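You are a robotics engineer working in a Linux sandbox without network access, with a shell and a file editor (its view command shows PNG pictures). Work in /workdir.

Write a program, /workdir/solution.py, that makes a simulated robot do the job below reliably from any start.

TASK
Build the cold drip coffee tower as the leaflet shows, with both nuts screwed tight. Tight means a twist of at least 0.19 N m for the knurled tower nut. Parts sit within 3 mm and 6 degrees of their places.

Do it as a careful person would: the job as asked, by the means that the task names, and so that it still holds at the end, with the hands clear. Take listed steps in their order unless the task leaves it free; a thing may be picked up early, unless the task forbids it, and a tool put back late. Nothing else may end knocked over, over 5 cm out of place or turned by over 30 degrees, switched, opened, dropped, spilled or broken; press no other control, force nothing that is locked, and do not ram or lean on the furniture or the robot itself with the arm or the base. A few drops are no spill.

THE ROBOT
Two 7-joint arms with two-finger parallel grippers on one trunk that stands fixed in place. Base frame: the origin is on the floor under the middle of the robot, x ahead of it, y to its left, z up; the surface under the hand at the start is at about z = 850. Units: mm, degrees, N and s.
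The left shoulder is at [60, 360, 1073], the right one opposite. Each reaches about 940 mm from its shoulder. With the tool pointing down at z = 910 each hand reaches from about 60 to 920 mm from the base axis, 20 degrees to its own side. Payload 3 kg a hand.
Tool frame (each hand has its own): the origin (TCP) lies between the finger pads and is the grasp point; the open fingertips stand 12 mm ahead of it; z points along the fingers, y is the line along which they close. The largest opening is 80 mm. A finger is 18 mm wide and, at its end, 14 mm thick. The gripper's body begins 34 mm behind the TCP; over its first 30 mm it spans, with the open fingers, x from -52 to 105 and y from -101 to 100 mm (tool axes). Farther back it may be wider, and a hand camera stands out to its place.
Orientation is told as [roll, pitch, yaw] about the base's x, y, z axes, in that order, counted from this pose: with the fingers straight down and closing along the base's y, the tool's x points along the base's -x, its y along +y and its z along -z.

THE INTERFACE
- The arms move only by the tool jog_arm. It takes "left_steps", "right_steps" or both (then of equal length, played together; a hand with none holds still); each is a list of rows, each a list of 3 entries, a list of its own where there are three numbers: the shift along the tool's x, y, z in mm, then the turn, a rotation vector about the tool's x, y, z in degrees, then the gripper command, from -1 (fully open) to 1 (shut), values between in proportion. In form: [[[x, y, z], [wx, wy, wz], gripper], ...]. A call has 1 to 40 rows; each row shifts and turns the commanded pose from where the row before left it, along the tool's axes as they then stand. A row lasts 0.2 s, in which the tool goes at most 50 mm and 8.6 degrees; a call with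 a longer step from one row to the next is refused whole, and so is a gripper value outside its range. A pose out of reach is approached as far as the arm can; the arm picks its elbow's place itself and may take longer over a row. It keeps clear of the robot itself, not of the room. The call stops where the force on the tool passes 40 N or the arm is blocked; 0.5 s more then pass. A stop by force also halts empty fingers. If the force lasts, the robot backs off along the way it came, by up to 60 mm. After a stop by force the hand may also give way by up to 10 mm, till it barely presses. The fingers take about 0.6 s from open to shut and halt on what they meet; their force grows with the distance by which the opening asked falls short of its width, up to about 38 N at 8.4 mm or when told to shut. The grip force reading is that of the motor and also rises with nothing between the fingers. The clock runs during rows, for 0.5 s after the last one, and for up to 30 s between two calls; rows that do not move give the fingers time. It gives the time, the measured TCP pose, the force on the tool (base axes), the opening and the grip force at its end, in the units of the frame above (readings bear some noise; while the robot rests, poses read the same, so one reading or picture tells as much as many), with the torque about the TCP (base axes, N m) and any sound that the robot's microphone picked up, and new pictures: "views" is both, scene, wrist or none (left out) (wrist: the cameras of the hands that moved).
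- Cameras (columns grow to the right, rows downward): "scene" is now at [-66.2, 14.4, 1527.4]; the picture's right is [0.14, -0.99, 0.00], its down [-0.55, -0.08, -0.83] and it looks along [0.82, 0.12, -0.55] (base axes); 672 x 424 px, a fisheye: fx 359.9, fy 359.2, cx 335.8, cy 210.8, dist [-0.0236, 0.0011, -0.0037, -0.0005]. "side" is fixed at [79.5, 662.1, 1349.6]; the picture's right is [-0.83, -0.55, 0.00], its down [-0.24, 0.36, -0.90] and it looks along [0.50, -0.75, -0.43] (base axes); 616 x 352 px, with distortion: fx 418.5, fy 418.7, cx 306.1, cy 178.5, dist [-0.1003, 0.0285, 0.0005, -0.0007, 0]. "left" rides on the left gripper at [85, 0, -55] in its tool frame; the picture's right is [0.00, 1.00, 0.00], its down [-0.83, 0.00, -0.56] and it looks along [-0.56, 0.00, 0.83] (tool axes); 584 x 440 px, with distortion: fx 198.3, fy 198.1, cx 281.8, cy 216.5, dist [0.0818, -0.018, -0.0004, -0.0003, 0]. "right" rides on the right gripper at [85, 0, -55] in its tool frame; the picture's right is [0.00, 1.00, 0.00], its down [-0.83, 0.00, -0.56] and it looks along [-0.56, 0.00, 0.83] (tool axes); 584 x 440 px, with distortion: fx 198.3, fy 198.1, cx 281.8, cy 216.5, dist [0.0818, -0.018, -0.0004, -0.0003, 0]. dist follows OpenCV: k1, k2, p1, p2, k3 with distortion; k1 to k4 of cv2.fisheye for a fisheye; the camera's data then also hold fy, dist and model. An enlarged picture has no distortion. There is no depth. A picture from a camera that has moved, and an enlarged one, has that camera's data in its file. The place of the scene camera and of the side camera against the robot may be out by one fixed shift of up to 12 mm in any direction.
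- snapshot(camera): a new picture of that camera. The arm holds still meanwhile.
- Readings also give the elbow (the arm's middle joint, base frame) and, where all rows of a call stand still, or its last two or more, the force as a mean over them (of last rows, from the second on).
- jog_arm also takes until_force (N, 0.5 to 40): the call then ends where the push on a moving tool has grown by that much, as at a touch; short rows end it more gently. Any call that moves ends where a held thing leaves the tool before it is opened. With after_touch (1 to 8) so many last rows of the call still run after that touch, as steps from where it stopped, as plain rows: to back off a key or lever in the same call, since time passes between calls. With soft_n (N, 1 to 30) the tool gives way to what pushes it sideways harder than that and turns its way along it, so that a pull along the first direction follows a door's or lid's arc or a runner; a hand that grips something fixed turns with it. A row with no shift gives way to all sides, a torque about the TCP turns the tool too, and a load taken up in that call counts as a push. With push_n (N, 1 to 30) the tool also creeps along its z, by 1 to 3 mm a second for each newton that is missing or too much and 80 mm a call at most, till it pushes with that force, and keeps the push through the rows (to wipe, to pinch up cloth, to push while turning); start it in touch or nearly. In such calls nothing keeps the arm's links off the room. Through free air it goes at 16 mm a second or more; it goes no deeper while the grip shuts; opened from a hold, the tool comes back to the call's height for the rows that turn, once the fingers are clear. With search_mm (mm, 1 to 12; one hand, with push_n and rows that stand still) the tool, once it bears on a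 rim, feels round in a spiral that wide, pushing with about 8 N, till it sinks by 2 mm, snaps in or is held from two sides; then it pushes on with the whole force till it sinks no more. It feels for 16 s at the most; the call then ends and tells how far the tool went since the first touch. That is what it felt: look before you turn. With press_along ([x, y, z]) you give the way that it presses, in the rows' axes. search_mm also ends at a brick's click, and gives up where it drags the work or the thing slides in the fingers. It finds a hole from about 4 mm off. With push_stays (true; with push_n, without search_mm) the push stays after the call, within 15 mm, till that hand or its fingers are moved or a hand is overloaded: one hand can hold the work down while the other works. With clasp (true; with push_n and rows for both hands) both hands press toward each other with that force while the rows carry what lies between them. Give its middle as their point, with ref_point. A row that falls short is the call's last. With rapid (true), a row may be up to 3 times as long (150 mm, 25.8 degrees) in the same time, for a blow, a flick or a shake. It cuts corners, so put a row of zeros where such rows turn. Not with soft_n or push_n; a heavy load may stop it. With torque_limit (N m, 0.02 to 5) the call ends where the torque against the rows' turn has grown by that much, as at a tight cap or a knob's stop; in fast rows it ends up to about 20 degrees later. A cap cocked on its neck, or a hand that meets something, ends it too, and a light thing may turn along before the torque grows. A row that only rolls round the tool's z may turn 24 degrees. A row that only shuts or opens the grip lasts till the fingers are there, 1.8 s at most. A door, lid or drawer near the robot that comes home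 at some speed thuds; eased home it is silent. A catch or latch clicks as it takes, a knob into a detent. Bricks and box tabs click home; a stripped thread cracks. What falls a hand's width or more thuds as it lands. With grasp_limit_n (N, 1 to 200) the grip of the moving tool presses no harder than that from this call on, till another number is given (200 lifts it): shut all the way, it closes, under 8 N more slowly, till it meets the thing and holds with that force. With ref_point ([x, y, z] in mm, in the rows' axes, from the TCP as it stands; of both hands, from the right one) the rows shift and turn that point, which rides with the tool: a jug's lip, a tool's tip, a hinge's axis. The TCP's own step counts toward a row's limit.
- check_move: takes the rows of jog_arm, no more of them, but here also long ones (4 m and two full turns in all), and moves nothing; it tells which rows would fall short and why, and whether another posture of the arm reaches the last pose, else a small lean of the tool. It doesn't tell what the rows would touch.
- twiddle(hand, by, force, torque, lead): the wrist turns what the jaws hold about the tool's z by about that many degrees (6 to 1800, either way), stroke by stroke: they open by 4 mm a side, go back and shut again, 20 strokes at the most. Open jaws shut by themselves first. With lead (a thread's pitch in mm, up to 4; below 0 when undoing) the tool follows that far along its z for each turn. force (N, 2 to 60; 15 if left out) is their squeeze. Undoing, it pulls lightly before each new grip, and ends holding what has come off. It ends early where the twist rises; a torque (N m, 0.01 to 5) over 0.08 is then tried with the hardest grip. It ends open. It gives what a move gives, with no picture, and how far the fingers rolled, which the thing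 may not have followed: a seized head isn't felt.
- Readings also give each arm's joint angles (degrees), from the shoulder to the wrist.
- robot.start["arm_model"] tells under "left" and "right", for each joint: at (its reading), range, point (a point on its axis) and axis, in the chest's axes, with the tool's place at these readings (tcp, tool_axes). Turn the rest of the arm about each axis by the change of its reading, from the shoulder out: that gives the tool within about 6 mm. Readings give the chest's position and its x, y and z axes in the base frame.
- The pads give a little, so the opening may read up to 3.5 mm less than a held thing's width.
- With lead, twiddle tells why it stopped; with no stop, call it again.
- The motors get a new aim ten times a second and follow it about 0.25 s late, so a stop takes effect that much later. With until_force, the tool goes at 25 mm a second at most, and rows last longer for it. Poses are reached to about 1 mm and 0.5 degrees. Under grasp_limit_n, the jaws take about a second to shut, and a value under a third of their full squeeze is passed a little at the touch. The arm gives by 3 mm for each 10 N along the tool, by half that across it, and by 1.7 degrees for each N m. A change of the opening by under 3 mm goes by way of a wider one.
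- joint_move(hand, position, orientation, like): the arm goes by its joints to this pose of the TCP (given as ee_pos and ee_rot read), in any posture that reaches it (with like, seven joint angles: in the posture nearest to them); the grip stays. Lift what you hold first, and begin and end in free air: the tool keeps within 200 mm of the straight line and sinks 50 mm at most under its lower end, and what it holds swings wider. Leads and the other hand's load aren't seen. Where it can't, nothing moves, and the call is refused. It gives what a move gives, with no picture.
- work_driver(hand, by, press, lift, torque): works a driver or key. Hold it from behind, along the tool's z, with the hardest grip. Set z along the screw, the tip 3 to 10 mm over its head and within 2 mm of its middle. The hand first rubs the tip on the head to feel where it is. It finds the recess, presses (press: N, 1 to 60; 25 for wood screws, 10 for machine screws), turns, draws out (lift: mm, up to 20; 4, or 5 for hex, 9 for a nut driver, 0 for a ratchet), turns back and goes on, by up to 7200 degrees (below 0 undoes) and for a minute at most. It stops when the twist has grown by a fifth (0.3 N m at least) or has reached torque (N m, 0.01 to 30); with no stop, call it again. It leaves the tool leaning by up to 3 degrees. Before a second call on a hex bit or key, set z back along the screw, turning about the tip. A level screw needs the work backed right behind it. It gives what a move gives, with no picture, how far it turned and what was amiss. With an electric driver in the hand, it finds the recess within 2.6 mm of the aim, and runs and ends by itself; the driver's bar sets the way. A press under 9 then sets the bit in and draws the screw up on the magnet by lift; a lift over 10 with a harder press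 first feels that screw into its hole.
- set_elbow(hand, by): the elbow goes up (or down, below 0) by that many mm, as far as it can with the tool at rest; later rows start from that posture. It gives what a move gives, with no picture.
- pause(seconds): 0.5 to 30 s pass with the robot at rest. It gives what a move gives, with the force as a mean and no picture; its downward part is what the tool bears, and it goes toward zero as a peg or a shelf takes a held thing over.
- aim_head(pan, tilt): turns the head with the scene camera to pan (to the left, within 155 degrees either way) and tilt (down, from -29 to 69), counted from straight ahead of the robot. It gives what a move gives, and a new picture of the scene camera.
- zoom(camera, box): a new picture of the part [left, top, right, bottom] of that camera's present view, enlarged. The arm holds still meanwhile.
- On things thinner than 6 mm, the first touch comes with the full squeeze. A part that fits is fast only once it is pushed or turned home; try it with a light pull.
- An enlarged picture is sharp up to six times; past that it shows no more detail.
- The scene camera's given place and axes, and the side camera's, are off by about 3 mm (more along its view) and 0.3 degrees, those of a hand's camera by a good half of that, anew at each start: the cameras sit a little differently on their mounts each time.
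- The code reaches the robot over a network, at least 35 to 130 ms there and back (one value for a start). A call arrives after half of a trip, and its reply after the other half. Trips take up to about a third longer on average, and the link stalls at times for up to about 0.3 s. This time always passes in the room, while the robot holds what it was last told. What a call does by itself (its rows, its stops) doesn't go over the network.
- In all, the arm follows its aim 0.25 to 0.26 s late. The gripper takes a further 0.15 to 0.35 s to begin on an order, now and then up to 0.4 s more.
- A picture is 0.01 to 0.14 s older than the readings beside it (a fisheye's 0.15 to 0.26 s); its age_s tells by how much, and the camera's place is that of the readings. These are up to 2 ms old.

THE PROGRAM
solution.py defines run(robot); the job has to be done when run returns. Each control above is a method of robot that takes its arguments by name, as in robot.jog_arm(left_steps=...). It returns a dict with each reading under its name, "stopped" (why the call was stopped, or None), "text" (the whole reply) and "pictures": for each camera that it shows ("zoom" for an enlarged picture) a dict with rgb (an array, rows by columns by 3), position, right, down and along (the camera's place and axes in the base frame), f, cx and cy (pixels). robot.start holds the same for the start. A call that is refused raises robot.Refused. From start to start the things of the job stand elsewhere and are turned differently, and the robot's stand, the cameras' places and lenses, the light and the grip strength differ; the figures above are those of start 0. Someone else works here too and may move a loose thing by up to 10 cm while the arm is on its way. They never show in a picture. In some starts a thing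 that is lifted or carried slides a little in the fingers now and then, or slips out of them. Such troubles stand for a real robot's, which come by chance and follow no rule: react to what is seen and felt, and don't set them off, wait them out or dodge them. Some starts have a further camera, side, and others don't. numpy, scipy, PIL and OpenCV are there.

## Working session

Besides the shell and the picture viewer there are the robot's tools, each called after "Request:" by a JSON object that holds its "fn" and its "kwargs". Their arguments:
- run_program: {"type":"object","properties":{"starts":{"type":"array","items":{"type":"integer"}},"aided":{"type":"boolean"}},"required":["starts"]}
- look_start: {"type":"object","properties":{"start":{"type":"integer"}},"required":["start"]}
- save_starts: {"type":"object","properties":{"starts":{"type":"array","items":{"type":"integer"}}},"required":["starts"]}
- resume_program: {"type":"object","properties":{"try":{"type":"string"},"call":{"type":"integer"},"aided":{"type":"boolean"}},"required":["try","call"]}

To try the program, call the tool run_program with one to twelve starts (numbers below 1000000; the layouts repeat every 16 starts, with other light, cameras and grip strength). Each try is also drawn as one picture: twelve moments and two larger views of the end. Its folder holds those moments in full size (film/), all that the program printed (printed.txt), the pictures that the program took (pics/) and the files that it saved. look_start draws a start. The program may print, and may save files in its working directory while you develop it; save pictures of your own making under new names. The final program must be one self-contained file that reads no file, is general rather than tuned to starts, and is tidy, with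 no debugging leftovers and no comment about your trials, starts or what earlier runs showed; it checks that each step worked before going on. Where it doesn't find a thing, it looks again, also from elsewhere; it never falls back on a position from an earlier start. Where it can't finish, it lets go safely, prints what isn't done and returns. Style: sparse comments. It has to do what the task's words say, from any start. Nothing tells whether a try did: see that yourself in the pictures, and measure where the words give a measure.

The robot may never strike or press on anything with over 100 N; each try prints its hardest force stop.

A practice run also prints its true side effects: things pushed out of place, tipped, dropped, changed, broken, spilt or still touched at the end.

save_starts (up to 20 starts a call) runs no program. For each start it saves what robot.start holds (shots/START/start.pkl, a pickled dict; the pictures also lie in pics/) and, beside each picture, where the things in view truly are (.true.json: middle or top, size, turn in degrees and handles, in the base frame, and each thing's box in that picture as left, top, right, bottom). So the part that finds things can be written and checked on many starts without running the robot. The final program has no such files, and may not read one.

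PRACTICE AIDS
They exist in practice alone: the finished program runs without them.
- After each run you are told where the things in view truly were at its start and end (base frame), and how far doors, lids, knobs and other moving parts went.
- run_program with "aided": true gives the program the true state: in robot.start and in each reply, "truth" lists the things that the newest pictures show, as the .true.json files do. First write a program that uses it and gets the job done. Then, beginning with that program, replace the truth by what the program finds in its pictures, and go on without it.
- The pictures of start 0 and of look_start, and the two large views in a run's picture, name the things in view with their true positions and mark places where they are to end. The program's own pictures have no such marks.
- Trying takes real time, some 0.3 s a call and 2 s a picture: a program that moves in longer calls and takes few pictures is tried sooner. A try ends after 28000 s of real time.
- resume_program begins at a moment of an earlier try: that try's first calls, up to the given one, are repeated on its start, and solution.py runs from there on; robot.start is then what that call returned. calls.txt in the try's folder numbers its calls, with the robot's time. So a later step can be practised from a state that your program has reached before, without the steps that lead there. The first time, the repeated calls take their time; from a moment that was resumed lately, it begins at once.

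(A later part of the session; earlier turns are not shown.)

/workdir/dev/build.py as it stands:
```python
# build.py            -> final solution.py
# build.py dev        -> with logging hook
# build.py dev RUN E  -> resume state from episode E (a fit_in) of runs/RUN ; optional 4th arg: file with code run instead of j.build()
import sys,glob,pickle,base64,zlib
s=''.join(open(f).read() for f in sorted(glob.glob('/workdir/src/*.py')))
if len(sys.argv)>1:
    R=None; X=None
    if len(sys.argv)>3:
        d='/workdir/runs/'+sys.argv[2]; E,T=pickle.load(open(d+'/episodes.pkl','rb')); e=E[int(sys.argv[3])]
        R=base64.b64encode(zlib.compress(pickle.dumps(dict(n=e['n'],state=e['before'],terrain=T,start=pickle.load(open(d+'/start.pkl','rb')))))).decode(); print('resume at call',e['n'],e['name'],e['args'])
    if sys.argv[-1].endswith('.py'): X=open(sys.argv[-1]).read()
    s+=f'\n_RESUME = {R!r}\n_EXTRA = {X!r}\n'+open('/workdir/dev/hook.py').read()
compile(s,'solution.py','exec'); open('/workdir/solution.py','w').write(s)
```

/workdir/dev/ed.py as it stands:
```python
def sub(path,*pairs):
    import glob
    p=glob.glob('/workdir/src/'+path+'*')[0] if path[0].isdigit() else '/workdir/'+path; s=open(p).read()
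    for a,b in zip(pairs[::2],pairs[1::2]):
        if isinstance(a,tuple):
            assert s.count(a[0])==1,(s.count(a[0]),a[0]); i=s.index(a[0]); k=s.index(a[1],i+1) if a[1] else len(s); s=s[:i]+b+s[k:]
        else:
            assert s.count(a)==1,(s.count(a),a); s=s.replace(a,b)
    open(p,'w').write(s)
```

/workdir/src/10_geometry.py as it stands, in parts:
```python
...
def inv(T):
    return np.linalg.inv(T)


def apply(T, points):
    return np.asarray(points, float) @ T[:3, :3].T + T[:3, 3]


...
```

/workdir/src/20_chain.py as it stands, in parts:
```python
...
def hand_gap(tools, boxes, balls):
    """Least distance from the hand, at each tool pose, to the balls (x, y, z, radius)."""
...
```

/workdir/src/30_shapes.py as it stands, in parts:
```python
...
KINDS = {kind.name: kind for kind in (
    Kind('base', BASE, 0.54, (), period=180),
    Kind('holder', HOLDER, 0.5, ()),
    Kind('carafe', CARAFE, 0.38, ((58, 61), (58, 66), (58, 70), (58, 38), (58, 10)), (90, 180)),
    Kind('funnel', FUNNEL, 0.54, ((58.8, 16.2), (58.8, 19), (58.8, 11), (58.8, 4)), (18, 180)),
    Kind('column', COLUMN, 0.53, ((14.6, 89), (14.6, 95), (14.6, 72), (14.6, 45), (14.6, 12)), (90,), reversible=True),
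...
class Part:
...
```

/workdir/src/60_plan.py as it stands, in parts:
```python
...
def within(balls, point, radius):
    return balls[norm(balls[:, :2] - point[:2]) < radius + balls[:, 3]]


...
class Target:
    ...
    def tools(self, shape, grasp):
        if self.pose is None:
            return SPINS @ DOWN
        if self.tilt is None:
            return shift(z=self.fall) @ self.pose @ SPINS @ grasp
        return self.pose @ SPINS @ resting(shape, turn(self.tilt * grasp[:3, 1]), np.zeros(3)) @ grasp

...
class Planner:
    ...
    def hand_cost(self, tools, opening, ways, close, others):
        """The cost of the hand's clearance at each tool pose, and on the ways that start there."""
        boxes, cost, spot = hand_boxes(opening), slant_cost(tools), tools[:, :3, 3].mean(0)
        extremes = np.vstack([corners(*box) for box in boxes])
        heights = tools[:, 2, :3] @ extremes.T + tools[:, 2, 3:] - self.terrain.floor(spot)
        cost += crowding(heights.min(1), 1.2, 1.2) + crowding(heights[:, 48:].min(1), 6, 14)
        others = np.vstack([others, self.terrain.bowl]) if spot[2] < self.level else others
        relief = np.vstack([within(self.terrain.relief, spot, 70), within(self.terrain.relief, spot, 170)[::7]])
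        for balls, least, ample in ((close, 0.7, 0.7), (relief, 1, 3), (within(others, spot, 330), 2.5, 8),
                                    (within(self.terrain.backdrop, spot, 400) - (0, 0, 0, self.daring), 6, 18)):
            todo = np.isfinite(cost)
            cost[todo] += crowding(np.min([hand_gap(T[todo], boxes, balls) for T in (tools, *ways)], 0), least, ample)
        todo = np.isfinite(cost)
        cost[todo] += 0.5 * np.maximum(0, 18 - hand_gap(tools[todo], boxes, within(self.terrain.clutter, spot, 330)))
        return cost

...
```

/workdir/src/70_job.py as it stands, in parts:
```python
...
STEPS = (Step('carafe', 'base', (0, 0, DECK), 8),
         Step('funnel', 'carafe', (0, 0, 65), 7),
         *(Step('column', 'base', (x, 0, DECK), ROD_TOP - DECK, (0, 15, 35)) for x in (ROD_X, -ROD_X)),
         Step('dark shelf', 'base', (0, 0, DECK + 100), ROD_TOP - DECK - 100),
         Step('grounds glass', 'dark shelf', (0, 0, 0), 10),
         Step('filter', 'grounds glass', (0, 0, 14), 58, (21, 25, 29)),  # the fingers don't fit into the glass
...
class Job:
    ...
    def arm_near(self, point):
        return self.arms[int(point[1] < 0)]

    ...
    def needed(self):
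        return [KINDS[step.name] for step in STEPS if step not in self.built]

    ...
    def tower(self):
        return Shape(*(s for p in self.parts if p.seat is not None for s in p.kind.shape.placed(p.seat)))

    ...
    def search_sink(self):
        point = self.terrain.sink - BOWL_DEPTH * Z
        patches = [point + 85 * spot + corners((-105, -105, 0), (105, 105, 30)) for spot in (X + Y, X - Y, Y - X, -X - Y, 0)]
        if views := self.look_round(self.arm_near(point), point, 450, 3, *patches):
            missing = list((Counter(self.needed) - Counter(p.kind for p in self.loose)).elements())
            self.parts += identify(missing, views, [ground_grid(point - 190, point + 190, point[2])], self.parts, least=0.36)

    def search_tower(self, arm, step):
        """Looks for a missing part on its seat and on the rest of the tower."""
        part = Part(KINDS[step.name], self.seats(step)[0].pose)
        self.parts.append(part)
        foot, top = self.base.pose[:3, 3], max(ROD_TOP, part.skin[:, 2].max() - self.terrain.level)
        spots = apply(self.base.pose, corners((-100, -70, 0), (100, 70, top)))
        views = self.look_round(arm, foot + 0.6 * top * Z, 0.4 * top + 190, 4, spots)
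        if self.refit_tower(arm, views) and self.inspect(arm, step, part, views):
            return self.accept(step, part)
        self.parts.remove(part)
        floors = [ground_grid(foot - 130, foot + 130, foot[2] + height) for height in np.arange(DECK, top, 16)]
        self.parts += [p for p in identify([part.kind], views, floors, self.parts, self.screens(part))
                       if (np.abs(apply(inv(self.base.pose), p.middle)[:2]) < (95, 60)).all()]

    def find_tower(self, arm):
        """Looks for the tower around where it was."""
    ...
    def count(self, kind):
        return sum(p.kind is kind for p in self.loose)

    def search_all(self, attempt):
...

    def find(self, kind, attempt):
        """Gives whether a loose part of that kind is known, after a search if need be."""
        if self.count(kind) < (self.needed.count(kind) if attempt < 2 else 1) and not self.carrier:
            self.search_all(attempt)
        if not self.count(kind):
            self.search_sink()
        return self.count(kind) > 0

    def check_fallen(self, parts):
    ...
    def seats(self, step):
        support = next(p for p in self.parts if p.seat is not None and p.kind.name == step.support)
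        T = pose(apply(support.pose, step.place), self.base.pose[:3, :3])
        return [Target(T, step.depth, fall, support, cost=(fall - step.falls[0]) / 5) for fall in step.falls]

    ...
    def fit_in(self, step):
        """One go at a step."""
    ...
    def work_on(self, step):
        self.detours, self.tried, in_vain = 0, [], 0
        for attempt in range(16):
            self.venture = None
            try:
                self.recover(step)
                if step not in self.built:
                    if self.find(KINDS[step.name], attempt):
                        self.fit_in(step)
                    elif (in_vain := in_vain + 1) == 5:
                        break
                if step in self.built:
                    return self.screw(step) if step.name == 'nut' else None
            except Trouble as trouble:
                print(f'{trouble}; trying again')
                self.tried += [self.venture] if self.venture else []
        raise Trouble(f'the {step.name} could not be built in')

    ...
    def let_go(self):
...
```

```bash
cd /workdir; sed -n 232,362p src/70_job.py
```

```text
        T = pose(apply(support.pose, step.place), self.base.pose[:3, :3])
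        return [Target(T, step.depth, fall, support, cost=(fall - step.falls[0]) / 5) for fall in step.falls]

    def rests(self, part, shunned=()):
        """Places to put a part down, to take it again in a better way or with the other hand."""
        shape = part.kind.shape
        tilts = {53: 0, 66: 4, 131: 25} if shape is VALVE else {0: 0, 90: 25} if shape.height > 45 else {0: 0, 30: 5}
        if shape in (FUNNEL, SPREADER, LID):
            tilts[45] = 8

        def stretch(points):
            far = np.max([norm((points - arm.chain.points[1])[..., :2]) for arm in self.arms], 0)
            near = sum(np.maximum(300 - norm(points - other.middle), 0) for other in shunned)
            return (np.maximum(np.abs(far - 650) - 60, 0) / 35) ** 2 + near / 8

        spots = self.terrain.free_spots(min(shape.radius, 35), [p for p in self.parts if p is not part], stretch, 4)
        return [Target(pose(spot), tilt=side, cost=cost + more + 24 + 15 * self.detours)
                for spot, more in spots for tilt, cost in tilts.items() for side in {tilt, -tilt}]

    def targets(self, step, part):
        if part.kind.name == step.name:
            return [*self.seats(step), *self.rests(part), Target(None, tilt=0, cost=55 + 10 * self.detours)]
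        return self.rests(part, [p for p in self.loose if p.kind.name == step.name])

    def observe(self, arm, part, views):
        """Adds a close picture of the part to the views and fits it anew. Gives whether it is still there."""
        def odds(fit):
            off_floor = np.abs(apply(fit[1], shape.skin)[:, 2].min() - floors).min()
            support = np.concatenate([[0]] + [line.support(0.1) for line in outlines(shape, fit[1], views, 2, screens)])
            return support.sum() / np.sqrt(len(support)) * (1 + 0.03 * (fit[1][2, 2] - np.clip(off_floor, 1.5, 6)))

        kind, shape = part.kind, part.kind.shape
        views += arm.look_at(part.middle, shape.size + 12)
        guesses, floors, screens = [part.pose], self.terrain.floors(part), self.screens(part)
        if lean(part.pose) > 3:
            guesses += [about(part.middle, turn(10 * part.pose[:3, :3] @ axis)) @ part.pose for axis in circle(4)]
        fits = [fit_loose(kind, guesses, views, floors, screens, 2)]
        if 180 in kind.leans and (lean(part.pose) > 60 or self.tried and len(views) > 1):
            fits.append(fit_loose(kind, [fits[0][1] @ shape.flip], views, floors, screens, 2))
        score, T = max(fits, key=odds)
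        if edge_match(shape, T, views[-1:], screens) / kind.usual + min(score, 0.55) < 1.1:
            return False
        part.pose = T
        return True

    def find_grip(self, parts, targets, darings, without=()):
        """The best grip; the worse it is, the longer the search goes on."""
        best = np.inf, None
        for daring, offsets in itertools.product(darings, ((0, 0), (5, 10), (10, 5))):
            if best[0] > 25 + 7 * daring:
                found = self.planner(True, daring, without).best_grip(parts, targets, offsets)
                best = min(best, found, key=lambda choice: choice[0])
        return best[1]

    def find_drag(self, parts, darings, without=()):
        drags = (self.planner(True, daring, without).best_drag(part) for daring in darings for part in parts)
        return next(filter(None, drags), None)

    def choose_grip(self, step):
        """A grip on the step's part, or on a part that has to make way for the hand; at worst the part is dragged."""
        for part in self.loose:
            if part.kind.reversible and part.pose[:3, 2] @ (Z - X / 4) < 0:
                part.pose = part.pose @ part.kind.shape.flip
        parts = [p for p in self.loose if p.kind.name == step.name]
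        others = sorted(set(self.loose) - set(parts), key=lambda p: norm(p.middle - parts[0].middle) - p.kind.shape.height)
        take, drag = partial(self.find_grip, parts, self.targets(step, parts[0])), partial(self.find_drag, parts)
        for means, darings in ((take, (0, 5)), (take, (10, 14)), (drag, (0, 7, 16))):
            if grip := means(darings):
                return grip
            for count, other in enumerate(others[:4], 1):
                if means(darings[-1:], others[:count]) and (grip := self.find_grip([other], self.targets(step, other), (0, 5))):
                    return grip
        for part in parts:
            self.search_near(self.arm_near(part.middle), part)
        raise Trouble(f'the {step.name} cannot be gripped where it was seen')

    def pick(self, grip):
        """Gives whether the part is gripped; if not, its place or what is known of it has changed."""
        arm, part, shape = grip.arm, grip.part, grip.part.kind.shape
        self.take_over(arm)
        planner, planned, views = self.planner(), part.pose, []
        self.venture = arm, part.pose @ grip.grasp
        planner.travel(arm, planner.stand_off(part, part.pose @ grip.grasp), grip.joints)
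        arm.opening, stand_off = grip.opening, arm.tool
        for back in (36, 0):
            if not self.observe(arm, part, views):
                arm.move((stand_off, 20))
                self.tried.append(self.venture)
                self.search_near(arm, part)
                return False
            if differs(planned, part.pose, shape, 5, 8):
                arm.move((stand_off, 20))
                return False
            goal = part.pose @ grip.grasp @ shift(z=-back)
            arm.move((goal @ shift(z=-28), 5), (goal @ shift(z=-5), 5), (goal, 2), until_force=4)
            if 1.5 < norm((arm.tool - goal)[:3, 3]) < 8:  # rows stray a little, so a fingertip may have grazed the floor
                arm.reach(goal)
            if norm((arm.tool - goal)[:3, 3]) > 3.5:
                arm.move((stand_off, 10))
                raise Trouble(f'the hand met something on its way to the {part.kind.name}')
        if grip.way is not None:
            arm.wipe(grip.way)
            self.search_near(arm, part)
            return False
        if not arm.take(grip):
            arm.move((stand_off, 10))
            raise Trouble(f'the fingers missed the {part.kind.name}')
        return True

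    # ------------------------------------------------------------ building it in

    def refit_tower(self, arm, views):
        """Gives whether the tower stands about where it did."""
        tower, screens = self.tower, [(arm.load.kind.shape, arm.tool @ arm.hold)] if arm.load else []
        T = polish(tower, self.base.pose, views, (1.5, 1.5, 0.3, 0.05, 0.05, 1), None, screens, (2, 1.2, 0.7, 0.4, 0.2))
        if found := edge_match(tower, T, views, screens, 0.5, 0.01) > 0.36:
            self.set_tower(T)
        return found

    def refit_hold(self, arm, views):
        """Measures how the part sits between the pads, where it can only slide and swivel."""
        kind, frame, T = arm.load.kind, arm.tool @ shift(z=3), arm.tool @ arm.hold
        spin = 1 if kind.period else 0.15
        kept = polish(kind.shape, T, views, (0.5, 0.15, 0.5, 0.3, 0.7, spin), frame, (), (0.8, 0.4, 0.2, 0.1))
        spread = (4, 0.2, 4, 0.4, 7, 2 * spin)
        slid = polish(kind.shape, seek(kind.shape, T, views, spread, frame, tries=1500)[0], views, spread, frame, (),
                      (0.8, 0.4, 0.2, 0.1))
        guesses = [(1, kept), (0.83, slid)]
        if self.tried and 180 in kind.leans:  # after a fall it may have been taken by the wrong end
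            guesses.append((0.7, polish(kind.shape, kept @ kind.shape.flip, views, (1, 0.2, 1, 0.4, 2, spin), frame)))
        arm.hold = inv(arm.tool) @ max(guesses, key=lambda g: g[0] * edge_match(kind.shape, g[1], views, slack=0.15))[1]
```

```bash
cd /workdir; cat src/45_find.py
```

```text
# ---------------------------------------------------------------- finding the parts

def ground_grid(low, high, level, grain=3):
    x, y = np.mgrid[low[0]:high[0]:grain, low[1]:high[1]:grain]
    return np.dstack([x, y, np.full(x.shape, level)]).astype(float)


def tone_map(views, tones, ground):
    """The share of the views that show one of these colours at each point."""
    votes, seen = 0, 0
    for view in views:
        shown, uv = view.sees(ground), view.project(ground)
        votes, seen = votes + shown * np.max([sample(view.tones[t], uv) for t in tones], 0), seen + shown
    return (votes / np.maximum(seen, min(2, len(views)))).astype('f')


def resting(shape, rot, point):
    """The pose with that rotation whose middle is over the point and whose lowest spot is level with it."""
    return pose(point - np.r_[apply(rot, shape.middle)[:2], apply(rot, shape.skin)[:, 2].min()]) @ rot


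def sightings(shape, rots, share, ground, count):
    """Places where the colour map looks like the shape's footprint: for each, poses from likely to unlikely."""
    grain = norm(ground[1, 0] - ground[0, 0])
    half, maps = int((shape.size + 18) / grain), []
    for rot in rots:
        mask = np.zeros((2 * half + 1,) * 2, 'f')
        mask[tuple(np.rint(apply(rot, shape.skin - shape.middle)[:, :2] / grain).astype(int).T + half)] = 1
        mask = cv2.morphologyEx(mask, cv2.MORPH_CLOSE, np.ones((3, 3)))
        around = cv2.dilate(mask, np.ones((11, 11))) - cv2.dilate(mask, np.ones((3, 3)))
        maps.append(cv2.filter2D(share ** 2, -1, mask / mask.sum() - around / around.sum()))
    maps = np.array(maps)
    best = maps.max(0)
    tops = (best == cv2.dilate(best, np.ones((11, 11)))) & (best > 0.12)
    for top in np.argwhere(tops)[np.argsort(-best[tops])[:count]]:
        window = tuple(slice(max(i - 4, 0), i + 5) for i in top)
        scores, points = maps[(..., *window)].reshape(len(rots), -1), ground[window].reshape(-1, 3)
        yield [resting(shape, rots[i], points[scores[i].argmax()]) for i in np.argsort(-scores.max(1))]


def merit(shape, T, views, screens=()):
    return edge_match(shape, T, views, screens) * np.sqrt(tone_match(shape, T, views))


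def settle(shape, guesses, views, spread, screens=(), trusted=1):
    """The best fit that the guesses lead to, the first few also without a wide search: its merit and pose."""
    frames = [T @ pose(shape.middle) for T in guesses]
    rough = [(*seek(shape, T, views, spread, frame, screens), frame) for T, frame in zip(guesses, frames)]
    fine = [polish(shape, T, views, spread, frame, screens, (0.8, 0.4, 0.2))
            for T, _, frame in sorted(rough, key=lambda fit: -fit[1])[:3]]
    fine += [polish(shape, T, views, spread, frame, screens) for T, frame in zip(guesses[:trusted], frames)]
    return max(((merit(shape, T, views, screens), T) for T in fine), key=lambda fit: fit[0])


def find_knob(T, views, screens=()):
    """The valve's pose, spun to where its knob shows, and how clearly it does."""
    spins = [T @ turn(angle * Z) for angle in range(0, 360, 8)]
    screens = (*screens, (VALVE_BODY, T))
    scores = [edge_match(KNOB, S @ KNOB_PLACE, views, screens, 1) * tone_match(KNOB, S @ KNOB_PLACE, views) for S in spins]
    T = spins[np.argmax(scores)]
    knob = polish(KNOB, T @ KNOB_PLACE, views, (FIXED,) * 5 + (4,), T, screens)
    return knob @ inv(KNOB_PLACE), max(scores)


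def fit_loose(kind, guesses, views, floors, screens=(), slack=4):
    """The pose of a part that lies about, and how sure that is (about 1 for a clear sighting)."""
    shape = VALVE_BODY if kind.shape is VALVE else kind.shape
    tilt = 0.1 if shape is BASE else min(14, 70 * slack / shape.size)
    spin = 1.5 * slack if kind.period == 180 else FIXED
    close = slack < 3
    score, T = settle(shape, guesses, views, (slack, slack, slack, tilt, tilt, spin), screens, close)
    if len(views) == 1:  # one picture tells little about the distance
        ray = apply(T, shape.middle) - views[0].eye
        T = pose(ray * apply(guesses[0] - T, shape.middle)[2] / ray[2]) @ T
    flats = [about(apply(S, shape.middle), align(S[:3, 2] * np.sign(S[2, 2]), Z)) @ S
             for S in (*guesses[:close], T) if abs(S[2, 2]) > 0.96 and not kind.period]
    flats = [shift(z=gap) @ S for S in flats for gap in floors - apply(S, shape.skin)[:, 2].min() if abs(gap) < 6]
    if flats:
        fit = settle(shape, flats, views, (2, 2, 0.4, 0.1, 0.1, FIXED), screens, len(flats))
        if fit[0] > (0.7 if len(floors) == 1 else 0.92) * score:
            score, T = fit
    if kind.shape is VALVE and score > 0.4 * kind.usual:
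        spun, clarity = find_knob(T, views, screens)
        T = spun if clarity > 0.06 else T
    return score / kind.usual, T


def candidates(kind, views, ground, count, screens=(), leans=(0,)):
    """Possible poses of that kind of part over the ground grid, each with how sure it is."""
    shape = VALVE_BODY if kind.shape is VALVE else kind.shape
    found = []
    for tilt in leans:
        stride = 360 if tilt % 180 == 0 else 50 if shape.size < 20 or tilt < 30 else 20
        spins = range(0, 180, 10) if kind.period == 180 else range(0, 345, stride)
        rots = [turn(spin * Z) @ turn(tilt * Y) for spin in spins]
        heights = apply(rots[0], shape.solids[0][0].skin)[:, 2] - apply(rots[0], shape.skin)[:, 2].min()
        foot = 0 if shape is BASE else 12 if kind.period == 180 else TRAY / 2
        height = 30 if shape.tones == ['glass'] else np.percentile(heights, 70)
        share = tone_map(views, shape.tones[:2], ground + (foot + height) * Z)
        seen = [poses[:7 if tilt else 2] for poses in sightings(shape, rots, share, ground + foot * Z, 8 * count)]
        further = sorted(seen[count:] if tilt in kind.leans else [],
                         key=lambda poses: -max(tone_match(shape, T, views) for T in poses[:4]))
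        found += [fit_loose(kind, guesses, views, ground[0, 0, 2] + [0, TRAY], screens, 6 if shape.size > 40 else 4)
                  for guesses in seen[:count] + further[:count]]
    return found


def overlap(a, b):
    """Whether much of either part lies within the other's bounds."""
    for one, other in ((a, b), (b, a)):
        points, (low, high) = apply(inv(one.pose), other.skin), one.kind.shape.solids[0][0].bounds
        if ((points > low - 1) & (points < high + (1, 1, 10))).all(1).mean() > 0.35:
            return True
    return False


def possible(part, known, floor):
    """Whether there is room for the part there, given the known parts, of which the base is the first."""
    skin, tower = part.skin, [p for p in known if p.seat is not None]
    own = apply(inv(known[0].pose), skin)
    sunk = (np.abs(own) < (82, 47, DECK - 3)).all(1) | (skin[:, 2] < min(floor - 6, known[0].pose[2, 3] - 5))
    touching = cKDTree(np.vstack([p.skin for p in tower])).query(skin)[0] < 3.2
    return sunk.mean() < 0.05 and touching.mean() < 0.55 and not any(overlap(part, p) for p in known if p not in tower)


def identify(kinds, views, grounds, known, screens=(), least=0.52):
    """As many of the listed kinds of part as the views show, apart from the known parts."""
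    offers, found = [], {}
    for stage, odds in enumerate((1, 0.92, 0.85)):
        for kind in dict.fromkeys(kinds):
            leans = ((0,), kind.leans, range(15, 180, 15) if kind.leans else ())[stage]
            sure = sum(part.kind is kind and (score > 0.62 if stage == 2 else score > 0.75 and lean(part.pose) < 6)
                       for part, score in found.items())
            if sure < kinds.count(kind):
                count = 7 if kind.shape in (NUT, COLUMN) else 4 if kind.shape.tones == ['glass'] else 3
                offers += [(score * odds, Part(kind, T)) for ground in grounds[:1 if stage == 2 else None] for score, T
                           in candidates(kind, views, ground, count if ground is grounds[0] else 1, screens, leans)]
        found = {}
        for score, part in sorted(offers, key=lambda offer: -offer[0]):
            if (score > least and sum(p.kind is part.kind for p in found) < kinds.count(part.kind)
                    and possible(part, [*known, *found], grounds[0][0, 0, 2])):
                found[part] = score
    return list(found)


def name_plate_shows(T, views):
    """The most brass that any view shows where the name plate should be."""
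    points = apply(T, NAME_PLATE)
    facing = [v for v in views if unit(v.eye - points[0]) @ T[:3, 1] < -0.2 and v.sees(points).mean() > 0.8]
    shares = [sample(v.tones['name plate'], v.project(points)).mean() for v in facing]
    return np.mean(shares) if shares else 0.35


class Terrain:
    """The heights of the trays, and of whatever else is on the counter but is not one of the parts."""

    def __init__(self, views, ground, parts):
        self.ground, self.level = ground, ground[0, 0, 2]
        covered = np.zeros(ground.shape[:2], 'B')
        for part in parts:
            cv2.fillConvexPoly(covered, cv2.convexHull(self.cells(part.skin)[:, ::-1].astype(np.int32)), 1)
        self.heights = np.zeros(covered.shape, 'f')
        tray = (tone_map(views, ['tray'], ground + TRAY * Z) > 0.55).astype('B')
        tray = cv2.morphologyEx(cv2.morphologyEx(tray, cv2.MORPH_OPEN, np.ones((4, 4))), cv2.MORPH_CLOSE, np.ones((9, 9)))
        for contour in cv2.findContours(tray, cv2.RETR_EXTERNAL, cv2.CHAIN_APPROX_SIMPLE)[0]:
            if cv2.contourArea(contour) > 1500:
                box = np.rint(cv2.boxPoints(cv2.minAreaRect(contour))).astype(np.int32)
                cv2.fillConvexPoly(self.heights, box, TRAY)
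                for ends in sorted(zip(box, np.roll(box, 1, 0)), key=lambda side: norm(side[0] - side[1]))[:2]:
                    cv2.line(self.heights, *ends, 2 * TRAY, 2)
        for part in parts:
            if part.kind.shape in (DARK_SHELF, PALE_SHELF):
                self.heights[tuple(self.cells(apply(part.pose, SHELF_RESTS)).T)] = part.skin[:, 2].min() + 1 - self.level
            elif part.kind.shape is COLUMN and abs(part.pose[2, 2]) > 0.9:
                self.heights[tuple(self.cells(part.middle[None])[0])] = PEG_TOP
        steel = tone_map(views, ['sink'], ground)
        strips = cv2.blur(steel, (31, 153), borderType=cv2.BORDER_CONSTANT)
        rim = strips[:, :-31] - strips[:, 31:]
        self.sink = ground[np.unravel_index(rim.argmax(), rim.shape)] - (8, 170, 0)
        self.heights[(self.from_sink(ground) < 0) & (self.heights == 0)] = -BOWL_DEPTH
        self.other, standing = np.zeros(covered.shape, 'f'), cv2.dilate(covered, np.ones((7, 7))) == 0
        standing &= (self.heights == 0) & (cv2.blur(steel, (15, 15)) < 0.5)
        self.bare = (tone_map(views, ['counter', 'tray'], ground) > 0.25) | (self.heights == TRAY)
        for height in (10, 30, 60, 100, 150):
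            standing &= tone_map(views, ['counter', 'tray'], ground + 0.6 * height * Z) < 0.1
            self.other[cv2.morphologyEx(standing.astype('B'), cv2.MORPH_OPEN, np.ones((7, 7))) > 0] = height

    def cells(self, points):
        index = np.rint((points - self.ground[0, 0])[:, :2] / norm(self.ground[1, 0] - self.ground[0, 0]))
        return np.clip(index, 0, np.subtract(self.ground.shape[:2], 1)).astype(int)

    def from_sink(self, points):
        """How far outside the sink's opening the points are."""
        return norm(np.maximum(np.abs(points - self.sink)[..., :2] - BOWL + BOWL_CORNER, 0)) - BOWL_CORNER

    def floor(self, point):
        return self.level - BOWL_DEPTH * (point[2] < self.level)

    def floors(self, part):
        """The heights of what lies under and right beside the part."""
        near = norm((self.ground - part.middle)[..., :2]) < part.kind.shape.radius + 5
        return self.level + np.unique([*self.heights[near], self.heights[tuple(self.cells(part.middle[None])[0])]])

    @cached_property
    def front(self):
        """How near to the robot the counter is known to reach."""
        return self.ground[self.heights != 0, 0].min()

    @cached_property
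    def relief(self):
        return as_balls((self.ground + self.heights[..., None] * Z)[self.heights > 0])

    @cached_property
    def bowl(self):
        """The sink's walls and the counter round it."""
        points = ground_grid(self.sink - 330, self.sink + 330, self.level, 15)
        out = self.from_sink(points)
        walls = [points[np.abs(out + depth / 5) < 11] - depth * Z for depth in range(0, BOWL_DEPTH, 15)]
        return as_balls(np.vstack([points[out > 0] + 15 * Z, *walls]), 5)

    @cached_property
    def clutter(self):
        walls = [self.ground[(self.other >= h) & (cv2.erode(self.other, np.ones((3, 3))) < h + 15)] + h * Z
                 for h in range(10, 150, 15)]
        return as_balls(thinned(np.vstack(walls), 12))

    @cached_property
    def backdrop(self):
        """The leaning leaflet (the widest thing at the back), the tall things beside it, the wall and the tap."""
        xs, ys = self.ground[:, 0, 0], self.ground[0, :, 1]
        things = cv2.morphologyEx(((self.other > 0) & (xs[:, None] > 650)).astype('B'), cv2.MORPH_CLOSE, np.ones((1, 11)))
        things[-1, :3] = 1
        _, labels, stats, _ = cv2.connectedComponentsWithStats(things)
        leaflet = labels == 1 + stats[1:, cv2.CC_STAT_WIDTH].argmax()
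        feet = np.where(leaflet, xs[:, None], np.inf).min(0)
        foot = np.median(feet[leaflet.any(0)])
        wall, span = foot + 105, ys[np.abs(feet - foot) < 35]
        beside = (ys < span.min() - 12) | (ys > span.max() + 12)
        leaflet[:, beside], feet[beside] = False, np.inf
        fronts = np.where((self.other > 100) & ~leaflet & (xs[:, None] > wall - 165), xs[:, None], np.inf).min(0)
        balls = []
        for y, height in itertools.product(range(-800, 801, 24), range(10, 640, 24)):
            near = np.abs(ys - y) < 15
            x = min((feet[near] + height / 2).min(initial=wall), fronts[near].min(initial=wall) if height < 250 else wall)
            balls += [(deeper + 15, y, self.level + height, 17) for deeper in np.arange(x, wall + 1, 40)]
        tap = self.sink[:2] + along_polygon(TAP, 25)[0]
        return np.vstack([balls, *(as_balls(raised(tap, self.level + height), 30) for height in range(0, 331, 30))])

    def free_spots(self, radius, parts, wish, count):
        """Flat, bare places with room around them, each with its cost; wish gives a cost for any point."""
        free = self.bare & (cv2.dilate(self.heights, np.ones((3, 3))) == self.heights)
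        free &= self.ground[..., 0] >= self.front
        empty = np.ones(free.shape, 'B')
        for part in parts:
            empty[tuple(self.cells(part.skin).T)] = 0
        edge, room = (3 * cv2.distanceTransform(mask.astype('B'), cv2.DIST_L2, 5) - radius for mask in (free, empty))
        cost = np.where((edge > 12) & (room > 22), wish(self.ground) + np.maximum(80 - room, 0) / 10, np.inf)
        spots = []
        while len(spots) < count and np.isfinite(cost).any():
            index = np.unravel_index(cost.argmin(), cost.shape)
            spots.append((self.ground[index] + self.heights[index] * Z, cost[index]))
            cost[norm(self.ground - self.ground[index]) < 70] = np.inf
        return spots

    def even(self, points):
        cells = tuple(self.cells(points).T)
        return np.ptp(self.heights[cells]) == 0 and not self.other[cells].any()
```

```bash
cd /workdir; cat > /tmp/e.py <<'EOF'
exec(open('/workdir/dev/ed.py').read())
sub('70', '''    def search_tower(self, arm, step):
        """Looks for a missing part on its seat and on the rest of the tower."""
        part = Part(KINDS[step.name], self.seats(step)[0].pose)
''', '''    def search_tower(self, arm, step):
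        """Looks for a missing part on its seat and on the rest of the tower. Gives a doubtful sighting, if any."""
        part = Part(KINDS[step.name], seat := self.seats(step)[0].pose)
''',
'''                       if (np.abs(apply(inv(self.base.pose), p.middle)[:2]) < (95, 60)).all()]
''', '''                       if (np.abs(apply(inv(self.base.pose), p.middle)[:2]) < (95, 60)).all()]
        return None if part.pose is seat else part
''',
'''    def find(self, kind, attempt):
        """Gives whether a loose part of that kind is known, after a search if need be."""
        if self.count(kind) < (self.needed.count(kind) if attempt < 2 else 1) and not self.carrier:
            self.search_all(attempt)
        if not self.count(kind):
            self.search_sink()
        return self.count(kind) > 0
''', '''    def find(self, step, attempt):
        """Gives whether the step's part is known to be somewhere, after a search if need be."""
        kind = KINDS[step.name]
        missing = self.count(kind) < (self.needed.count(kind) if attempt < 2 else 1)
        if (missing or attempt in (5, 10)) and not self.carrier:
            self.search_all(attempt)
        if not self.count(kind):
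            self.search_sink()
        if not self.count(kind):
            cocked = self.search_tower(self.arm_near(self.base.middle), step)
            self.parts += [cocked] if cocked and not self.count(kind) else []
        return self.count(kind) > 0 or step in self.built
''',
'''                if step not in self.built:
                    if self.find(KINDS[step.name], attempt):
                        self.fit_in(step)
                    elif (in_vain := in_vain + 1) == 5:
                        break
''', '''                if step not in self.built and not self.find(step, attempt):
                    if (in_vain := in_vain + 1) == 5:
                        break
                elif step not in self.built:
                    self.fit_in(step)
''')
sub('60', '''        cost[todo] += 0.5 * np.maximum(0, 18 - hand_gap(tools[todo], boxes, within(self.terrain.clutter, spot, 330)))
''', '''        gap = hand_gap(tools[todo], boxes, within(self.terrain.clutter, spot, 330))
        cost[todo] += (0.5 + len(self.tried)) * np.maximum(0, 18 - gap)
''')
EOF
python3 /tmp/e.py; grep -n "find(" src/* dev/hook.py dev/sab*.py | head; cat dev/hook.py | head -120; ls; ls runs 2>/dev/null | tail -30
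```

```text
src/70_job.py:215:    def find(self, step, attempt):
src/70_job.py:607:                if step not in self.built and not self.find(step, attempt):

# ================================================================ DEV HOOK
import pickle, time, traceback, base64, zlib
_L = open('log.txt', 'w'); _V = []; _E = []; _S = {}; _D = dict(n=0, t=0, depth=0, truth=None, chunk=0)
np.set_printoptions(suppress=True, linewidth=200, precision=2)
def _log(*a): print(f"{_D['n']:4d} {_D['t']:6.1f}", ' ' * _D['depth'], *a, file=_L, flush=True)
def _p(T): return f"{T[:3,3].round(1)} lean {lean(T):.1f} yaw {heading(T[:3,0]):.1f}"
class _Spy:
    def __init__(s, r): s._r = r; s.start = r.start; s.Refused = r.Refused
    def __getattr__(s, name):
        def f(**kw):
            _D['n'] += 1; t0 = _D['t']
            try: r = getattr(s._r, name)(**kw)
            except s.Refused as e: _D['n'] -= 1; _log('REFUSED', name, str(e)[:300]); raise
            _D['t'] = r.get('t', _D['t'])
            if r.get('truth'): _D['truth'] = r['truth']
            h = kw.get('hand') or ('left' if 'left_steps' in kw else 'right')
            if name not in ('zoom', 'snapshot', 'check_move'):
                _log('.', name[:5], h[0], len(kw.get(h + '_steps', ())), {k: v for k, v in kw.items() if k in ('until_force', 'push_n', 'search_mm', 'by', 'torque_limit', 'soft_n')} or '',
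                     r[h + '_ee_pos'], r[h + '_ee_rot'], 'F', r[h + '_ft_force'], 'T', r[h + '_ft_torque'], 'w', r[h + '_width'], r['stopped'] or '', r.get('sound') or '')
                if name == 'twiddle' or 'search_mm' in kw: _log('TEXT', [(k, v) for k, v in r.items() if not k.startswith(('left_', 'right_', 'chest', 'head', 'pictures', 'truth', 'text'))], r['text'][:400].replace('\n', ' | '))
            return r
        return f
def _state(j):
    return dict(parts=[(p.kind.name, {k: v for k, v in vars(p).items() if k != 'kind'}) for p in j.parts], built={STEPS.index(s): j.parts.index(p) for s, p in j.built.items() if p in j.parts},
                arms=[dict(mount=a.mount, cast=a.cast, opening=a.opening, hold=a.hold, load=j.parts.index(a.load) if a.load in j.parts else None) for a in j.arms],
                readings={k: v for k, v in j.arms[0].readings.items() if k.startswith(('left_', 'right_'))})
def _restore(j, st, terrain):
    j.parts = [Part(KINDS[n], **d) for n, d in st['parts']]; j.base = j.parts[0]
    j.built = {STEPS[s]: j.parts[p] for s, p in st['built'].items()}
    for a, d in zip(j.arms, st['arms']): vars(a).update(d); a.load = None if d['load'] is None else j.parts[d['load']]
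    j.terrain = Terrain.__new__(Terrain); vars(j.terrain).update({'sink': np.array([766., -615, 850]), **terrain}); vars(j.terrain).pop('backdrop', None)
def _flush():
    pickle.dump([v for v in _V[_D['chunk']:]], open(f"views{_D['chunk']:04d}.pkl", 'wb')); _V[_D['chunk']:] = [None] * (len(_V) - _D['chunk']); _D['chunk'] = len(_V)
_look = Arm.look
def _look2(a, *k, **kw):
    vs = _look(a, *k, **kw)
    for v in vs:
        v.id = len(_V); _V.append((cv2.imencode('.jpg', v.rgb, [1, 97, cv2.IMWRITE_JPEG_SAMPLING_FACTOR, 0x111111])[1], v.camera, v.f, v.centre, v.tool, v.width, v.cast, _D['truth'], _D['n'])); _log('view', v.id)
        if len(_V) - _D['chunk'] >= 120: _flush()
    return vs
Arm.look = _look2
def _wrap(cls, name, show=None):
    if not hasattr(cls, name): return
    old = getattr(cls, name)
    def new(j, *a, **k):
        args = [x.side if isinstance(x, Arm) else ('step', STEPS.index(x), x.name) if isinstance(x, Step) else ('part', j.parts.index(x) if x in j.parts else -1, x.kind.name) if isinstance(x, Part) else [getattr(v, 'id', -1) for v in x] if isinstance(x, list) else '' for x in a]
        e = dict(name=name, n=_D['n'], args=args, v0=len(_V), before=_state(j)); _E.append(e)
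        _log('>', name, f'E{len(_E) - 1}', *args); _D['depth'] += 1; c0 = time.process_time()
        try: r = old(j, *a, **k)
        except Exception as x: _log('!', name, repr(x)); raise
        finally: _D['depth'] -= 1; e.update(v1=len(_V), after=_state(j))
        _log('<', name, f'{time.process_time() - c0:.1f}s', show(j, r, e, *a) if show else r if isinstance(r, (bool, np.bool_)) else '')
        return r
    setattr(cls, name, new)
def _d(A, B): return f"d{(B[:3,3]-A[:3,3]).round(2)} r{rotvec(B @ inv(A)).round(2)}"
def _tr(p):
    NM = {'tower base': 'base', 'glass carafe': 'carafe', 'carafe funnel': 'funnel', 'brass column': 'column', 'filter disc': 'filter', 'drip spreader': 'spreader', 'drip valve': 'valve', 'tank bung': 'bung', 'water tank': 'tank', 'tank lid': 'lid'}
    c = [t for t in _D['truth'] or [] if NM.get(t['name'], t['name']) == p.kind.name]
    if not c: return ''
    t = min(c, key=lambda t: norm(p.middle - t['centre'])); return f"TRUE-EST {(t['centre'] - p.middle).round(1)} tilt {t['tilt']} yaw {t['yaw']}"
for _n in 'survey prepare search_near search_tower search_all search_sink pick carry insert screw fit_in recover put_down turn_knob find_tower hand_over'.split(): _wrap(Job, _n)
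_wrap(Job, 'calibrate', lambda j, r, e, a, *_: _d(CAMERA_MOUNT, a.mount) + ' base ' + _p(j.base.pose) + _tr(j.base))
_wrap(Job, 'choose_grip', lambda j, r, e, *_: f"{r.arm.side} part {_p(r.part.pose)} grasp {_p(r.grasp)} tool {_p(r.part.pose @ r.grasp)} q {r.joints.round()}")
_wrap(Job, 'observe', lambda j, r, e, a, p, *_: f"{r} {_d(e['before']['parts'][e['args'][1][1]][1]['pose'], p.pose)} {_p(p.pose)} {_tr(p)}")
_wrap(Job, 'refit_hold', lambda j, r, e, a, *_: f"{r} {_d(e['before']['arms'][j.arms.index(a)]['hold'], a.hold)} {_tr(Part(a.load.kind, a.tool @ a.hold))}")
_wrap(Job, 'refit_tower', lambda j, r, e, *_: f"{r} {_d(e['before']['parts'][0][1]['pose'], j.base.pose)} {_p(j.base.pose)}")
_wrap(Job, 'inspect', lambda j, r, e, a, s, p, *_: f"{r} {_p(inv(j.base.pose) @ p.pose)} {_tr(p)}")
import fcntl, ctypes, gc, os
cv2.setNumThreads(1)
def _heavy(f, at):
    def g(*a, **k):
        vs = a[at]
        if _D.get('lock') or f.__name__ != 'top_view' and not (vs and vs[0].rgb.size > 2e6): return f(*a, **k)
        _D['lock'] = h = open('/tmp/heavy0', 'w')
        try: fcntl.flock(h, fcntl.LOCK_EX | fcntl.LOCK_NB)
        except OSError: _D['lock'] = h = open(f'/tmp/heavy{os.urandom(1)[0] % 2}', 'w'); fcntl.flock(h, fcntl.LOCK_EX)
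        try: return f(*a, **k)
        finally:
            for v in vs: v.cache.clear(); [vars(v).pop(n, None) for n in ('edges', 'tones')]
            gc.collect(); ctypes.CDLL(None).malloc_trim(0); h.close(); _D['lock'] = None
    return g
candidates = _heavy(candidates, 1); identify = _heavy(identify, 1); top_view = _heavy(top_view, 0); counter_cast = _heavy(counter_cast, 0); Terrain.__init__ = _heavy(Terrain.__init__, 1)
_fl = fit_loose
def fit_loose(kind, g, views, *a, **k):
    r = _fl(kind, g, views, *a, **k)
    if len(views) < 3: _log('fit', kind.name, f'{r[0]:.2f}')
    return r
def _run(j):
    try: j.build()
    except Trouble as t: print('STOPPED', t)
    j.let_go()
def run(robot):
    spy = _Spy(robot); R = pickle.loads(zlib.decompress(base64.b64decode(_RESUME))) if _RESUME else None
    if R: spy.start = {**R['start'], **{k: v for k, v in robot.start.items() if k != 'pictures'}}
    else: pickle.dump({**robot.start, 'pictures': {k: {**v, 'rgb': np.zeros_like(v['rgb'])} for k, v in robot.start['pictures'].items()}}, open('start.pkl', 'wb'))
    j = Job(spy); t0 = time.time()
    if R:
        _D['n'] = R['n']; j.arms[0].readings.update({**R['state']['readings'], **robot.start}); _restore(j, R['state'], R['terrain']); j.prepare = lambda a: None; pickle.dump(R['start'], open('start.pkl', 'wb'))
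    try: exec(_EXTRA, globals().update(j=j) or globals()) if _EXTRA else _run(j)
    except Exception as x: _log(traceback.format_exc()); print('EXC', repr(x)[:150])
    finally:
        _flush(); pickle.dump((_E, j.terrain and {k: v for k, v in vars(j.terrain).items() if k not in ('relief', 'clutter', 'bowl', 'backdrop')}), open('episodes.pkl', 'wb'))
data
dev
keep
pics
runs
shots
solution.py
src
start0
029_start7
029_start8
030_start0
030_start10
030_start11
030_start13
030_start14
030_start2
030_start5
030_start9
031_start1
031_start9
032_start208
032_start209
032_start210
032_start212
032_start213
032_start218
032_start219
032_start220
032_start222
032_start223
033_start1
033_start12
033_start13
033_start15
033_start3
033_start4
033_start6
033_start7
```

```bash
cd /workdir; dev/lg 033_start6 | grep -v "view\| \. " | head -60; cat dev/sab2.py
```

```text
 74 72.6 > fit_in E6 ('step' 0 'carafe')
 74 72.6 < choose_grip left part [848.5 113.9 851.] lean 0.0 yaw 0.0 grasp [-1.8 1.1 72.1] lean 135.0 yaw -30.0 tool [846.7 115. 923.1] lean 135.0 yaw -30.0 q [-17. 40. 34. 10
 78 111.3 < observe True d[-0.83 0.12 -0.91] r[0.03 -0.03 -0.] [847.7 114. 850.1] lean 0.0 yaw 0.0 TE [0.3 -0. -0.1] tilt 0 yaw 85.0
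 80 114.6 < observe True d[-0. 0.03 0.13] r[0.03 -0.03 0.] [847.7 114.1 850.2] lean 0.1 yaw 0.0 TE [0.4 -0. -0.2] tilt 0 yaw 85.0
 83 121.7 REFUSED joint_move it found no way there; nothing moved
 87 131.4 < refit_hold d[-0.4 -0.25 0.02] r[0.16 -0.29 0.04] TE [-0.6 0.2 -0.4] tilt 0 yaw 27.0
 88 131.4 < refit_tower True d[0. -0.36 0.02] r[-0.06 -0. -0.01] [648.3 -10. 849.5] lean 0.0 yaw -177.8
 90 134.0 ! fit_in Trouble('TEST DROP carafe on tower')
 100 150.2 < refit_tower True d[0.1 0.51 0.18] r[0.03 -0.03 -0.05] [648.4 -9.5 849.7] lean 0.0 yaw -177.9
 100 150.2 < inspect False [-4.5 -3.6 27.8] lean 8.4 yaw -0.3 TE [-0.7 -0.9 -0.1] tilt 8 yaw 27.0
 100 150.2 < search_tower 
 107 169.5 < search_near 
 147 194.2 < search_all 
 166 237.4 < search_sink 
 203 262.9 < search_all 
 223 305.3 < search_sink 
 264 333.8 < search_all 
 284 377.4 < search_sink 
 324 401.6 < search_all 
 343 443.2 < search_sink 
 384 469.4 < search_all 
 403 512.8 < search_sink 
# practice only: drops parts on purpose to exercise the recovery
global P_TILT, P_TOWER
P_TILT, P_TOWER = 0.0, 0.3
rg = np.random.default_rng(int(abs(j.arms[0].tool[:3, 3]).sum() * 10)); done = set(); carry0 = Job.carry
def carry(j, step, rg=rg, done=done, carry0=carry0):
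    arm = j.carrier; part = arm.load
    if step not in done and part.kind.name == step.name:
        done.add(step); u = rg.random()
        if u < P_TILT:
            pl = j.planner(); tall = part.kind.shape.height > 45; slant = rg.uniform(25, 45) if 'shelf' in step.name else rg.uniform(55, 80) if tall else rg.uniform(85, 125)
            spots = [t.pose[:3, 3] for t in j.rests(part)]; spots = list({tuple(s): s for s in spots}.values())
            tools = np.array([pose(s + (70 + max(0, slant - 60) * 2.2 + 40 * tall) * Z) @ S @ turn(k * slant * Y) @ DOWN for s in spots for S in SPINS for k in (1, -1)])
            idx, q = arm.chain.postures(tools); ok = np.flatnonzero(pl.clearance(arm, q) > 12) if len(q) else []
            if len(ok):
                i = ok[np.argmin(np.abs(q[ok] - arm.joints).sum(1) * rg.uniform(.5, 1, len(ok)))]; pl.travel(arm, tools[idx[i]], q[i])
                j.release(arm, 40); arm.rise(30); arm.lost = part; raise Trouble(f'TEST DROP {step.name} {slant:.0f}')
        elif u < P_TILT + P_TOWER:
            arm, target, tool = carry0(j, step)
            if target.tilt is None:
                arm.reach(pose(rg.uniform(0, 55) * circle(12)[rg.integers(12)]) @ arm.aim); j.release(arm, 40); arm.lost = part; raise Trouble(f'TEST DROP {step.name} on tower')
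    return carry0(j, step)
Job.carry = carry
Job.screw = lambda j, step: None
rise0, fell = Arm.rise, set()
def rise(arm, height, j=j, rg=rg, rise0=rise0, fell=fell):
    k = len(j.built)
    if arm.load and arm.opening == 0 and k not in fell:
        fell.add(k)
        if rg.random() < 0:
            n, part = int(rg.integers(2, 6)), arm.load; up = arm.tool[2, :3]; side = np.cross(up, rg.normal(size=3)) * rg.uniform(0, 2.5)
            rows = [[(up * d + side * (i > 2)).tolist(), (rg.normal(size=3) * 1.2 * (i > 2)).tolist(), 1 if i < n else max(-1, 1 - (arm.width + 12) / 40)] for i, d in enumerate([4, 4, 4] + [min(22, (height - 12) / 5)] * 5)]
            part.pose, arm.load, arm.lost = shift(z=100) @ arm.tool @ arm.hold, None, part
            arm.call('jog_arm', **{arm.side + '_steps': rows}); raise Trouble(f'TEST DROP {part.kind.name} row {n}')
    return rise0(arm, height)
Arm.rise = rise
_run(j)
```

```bash
cd /workdir; grep -n "> search_all" runs/033_start6/log.txt | head -2; cat > /tmp/x.py <<'EOF'
j.work_on(STEPS[0]); j.let_go()
EOF
E=$(grep "> search_all" runs/033_start6/log.txt | head -1 | grep -o "E[0-9]*" | tr -d E); python3 dev/build.py dev 033_start6 $E /tmp/x.py; (python3 dev/t13.py 0 6 > /tmp/t13_0.txt 2>&1 &) 
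```

```text
149: 107  169.5  > search_all E19 
218: 166  237.4  > search_all E24 
resume at call 107 search_all ['']
```

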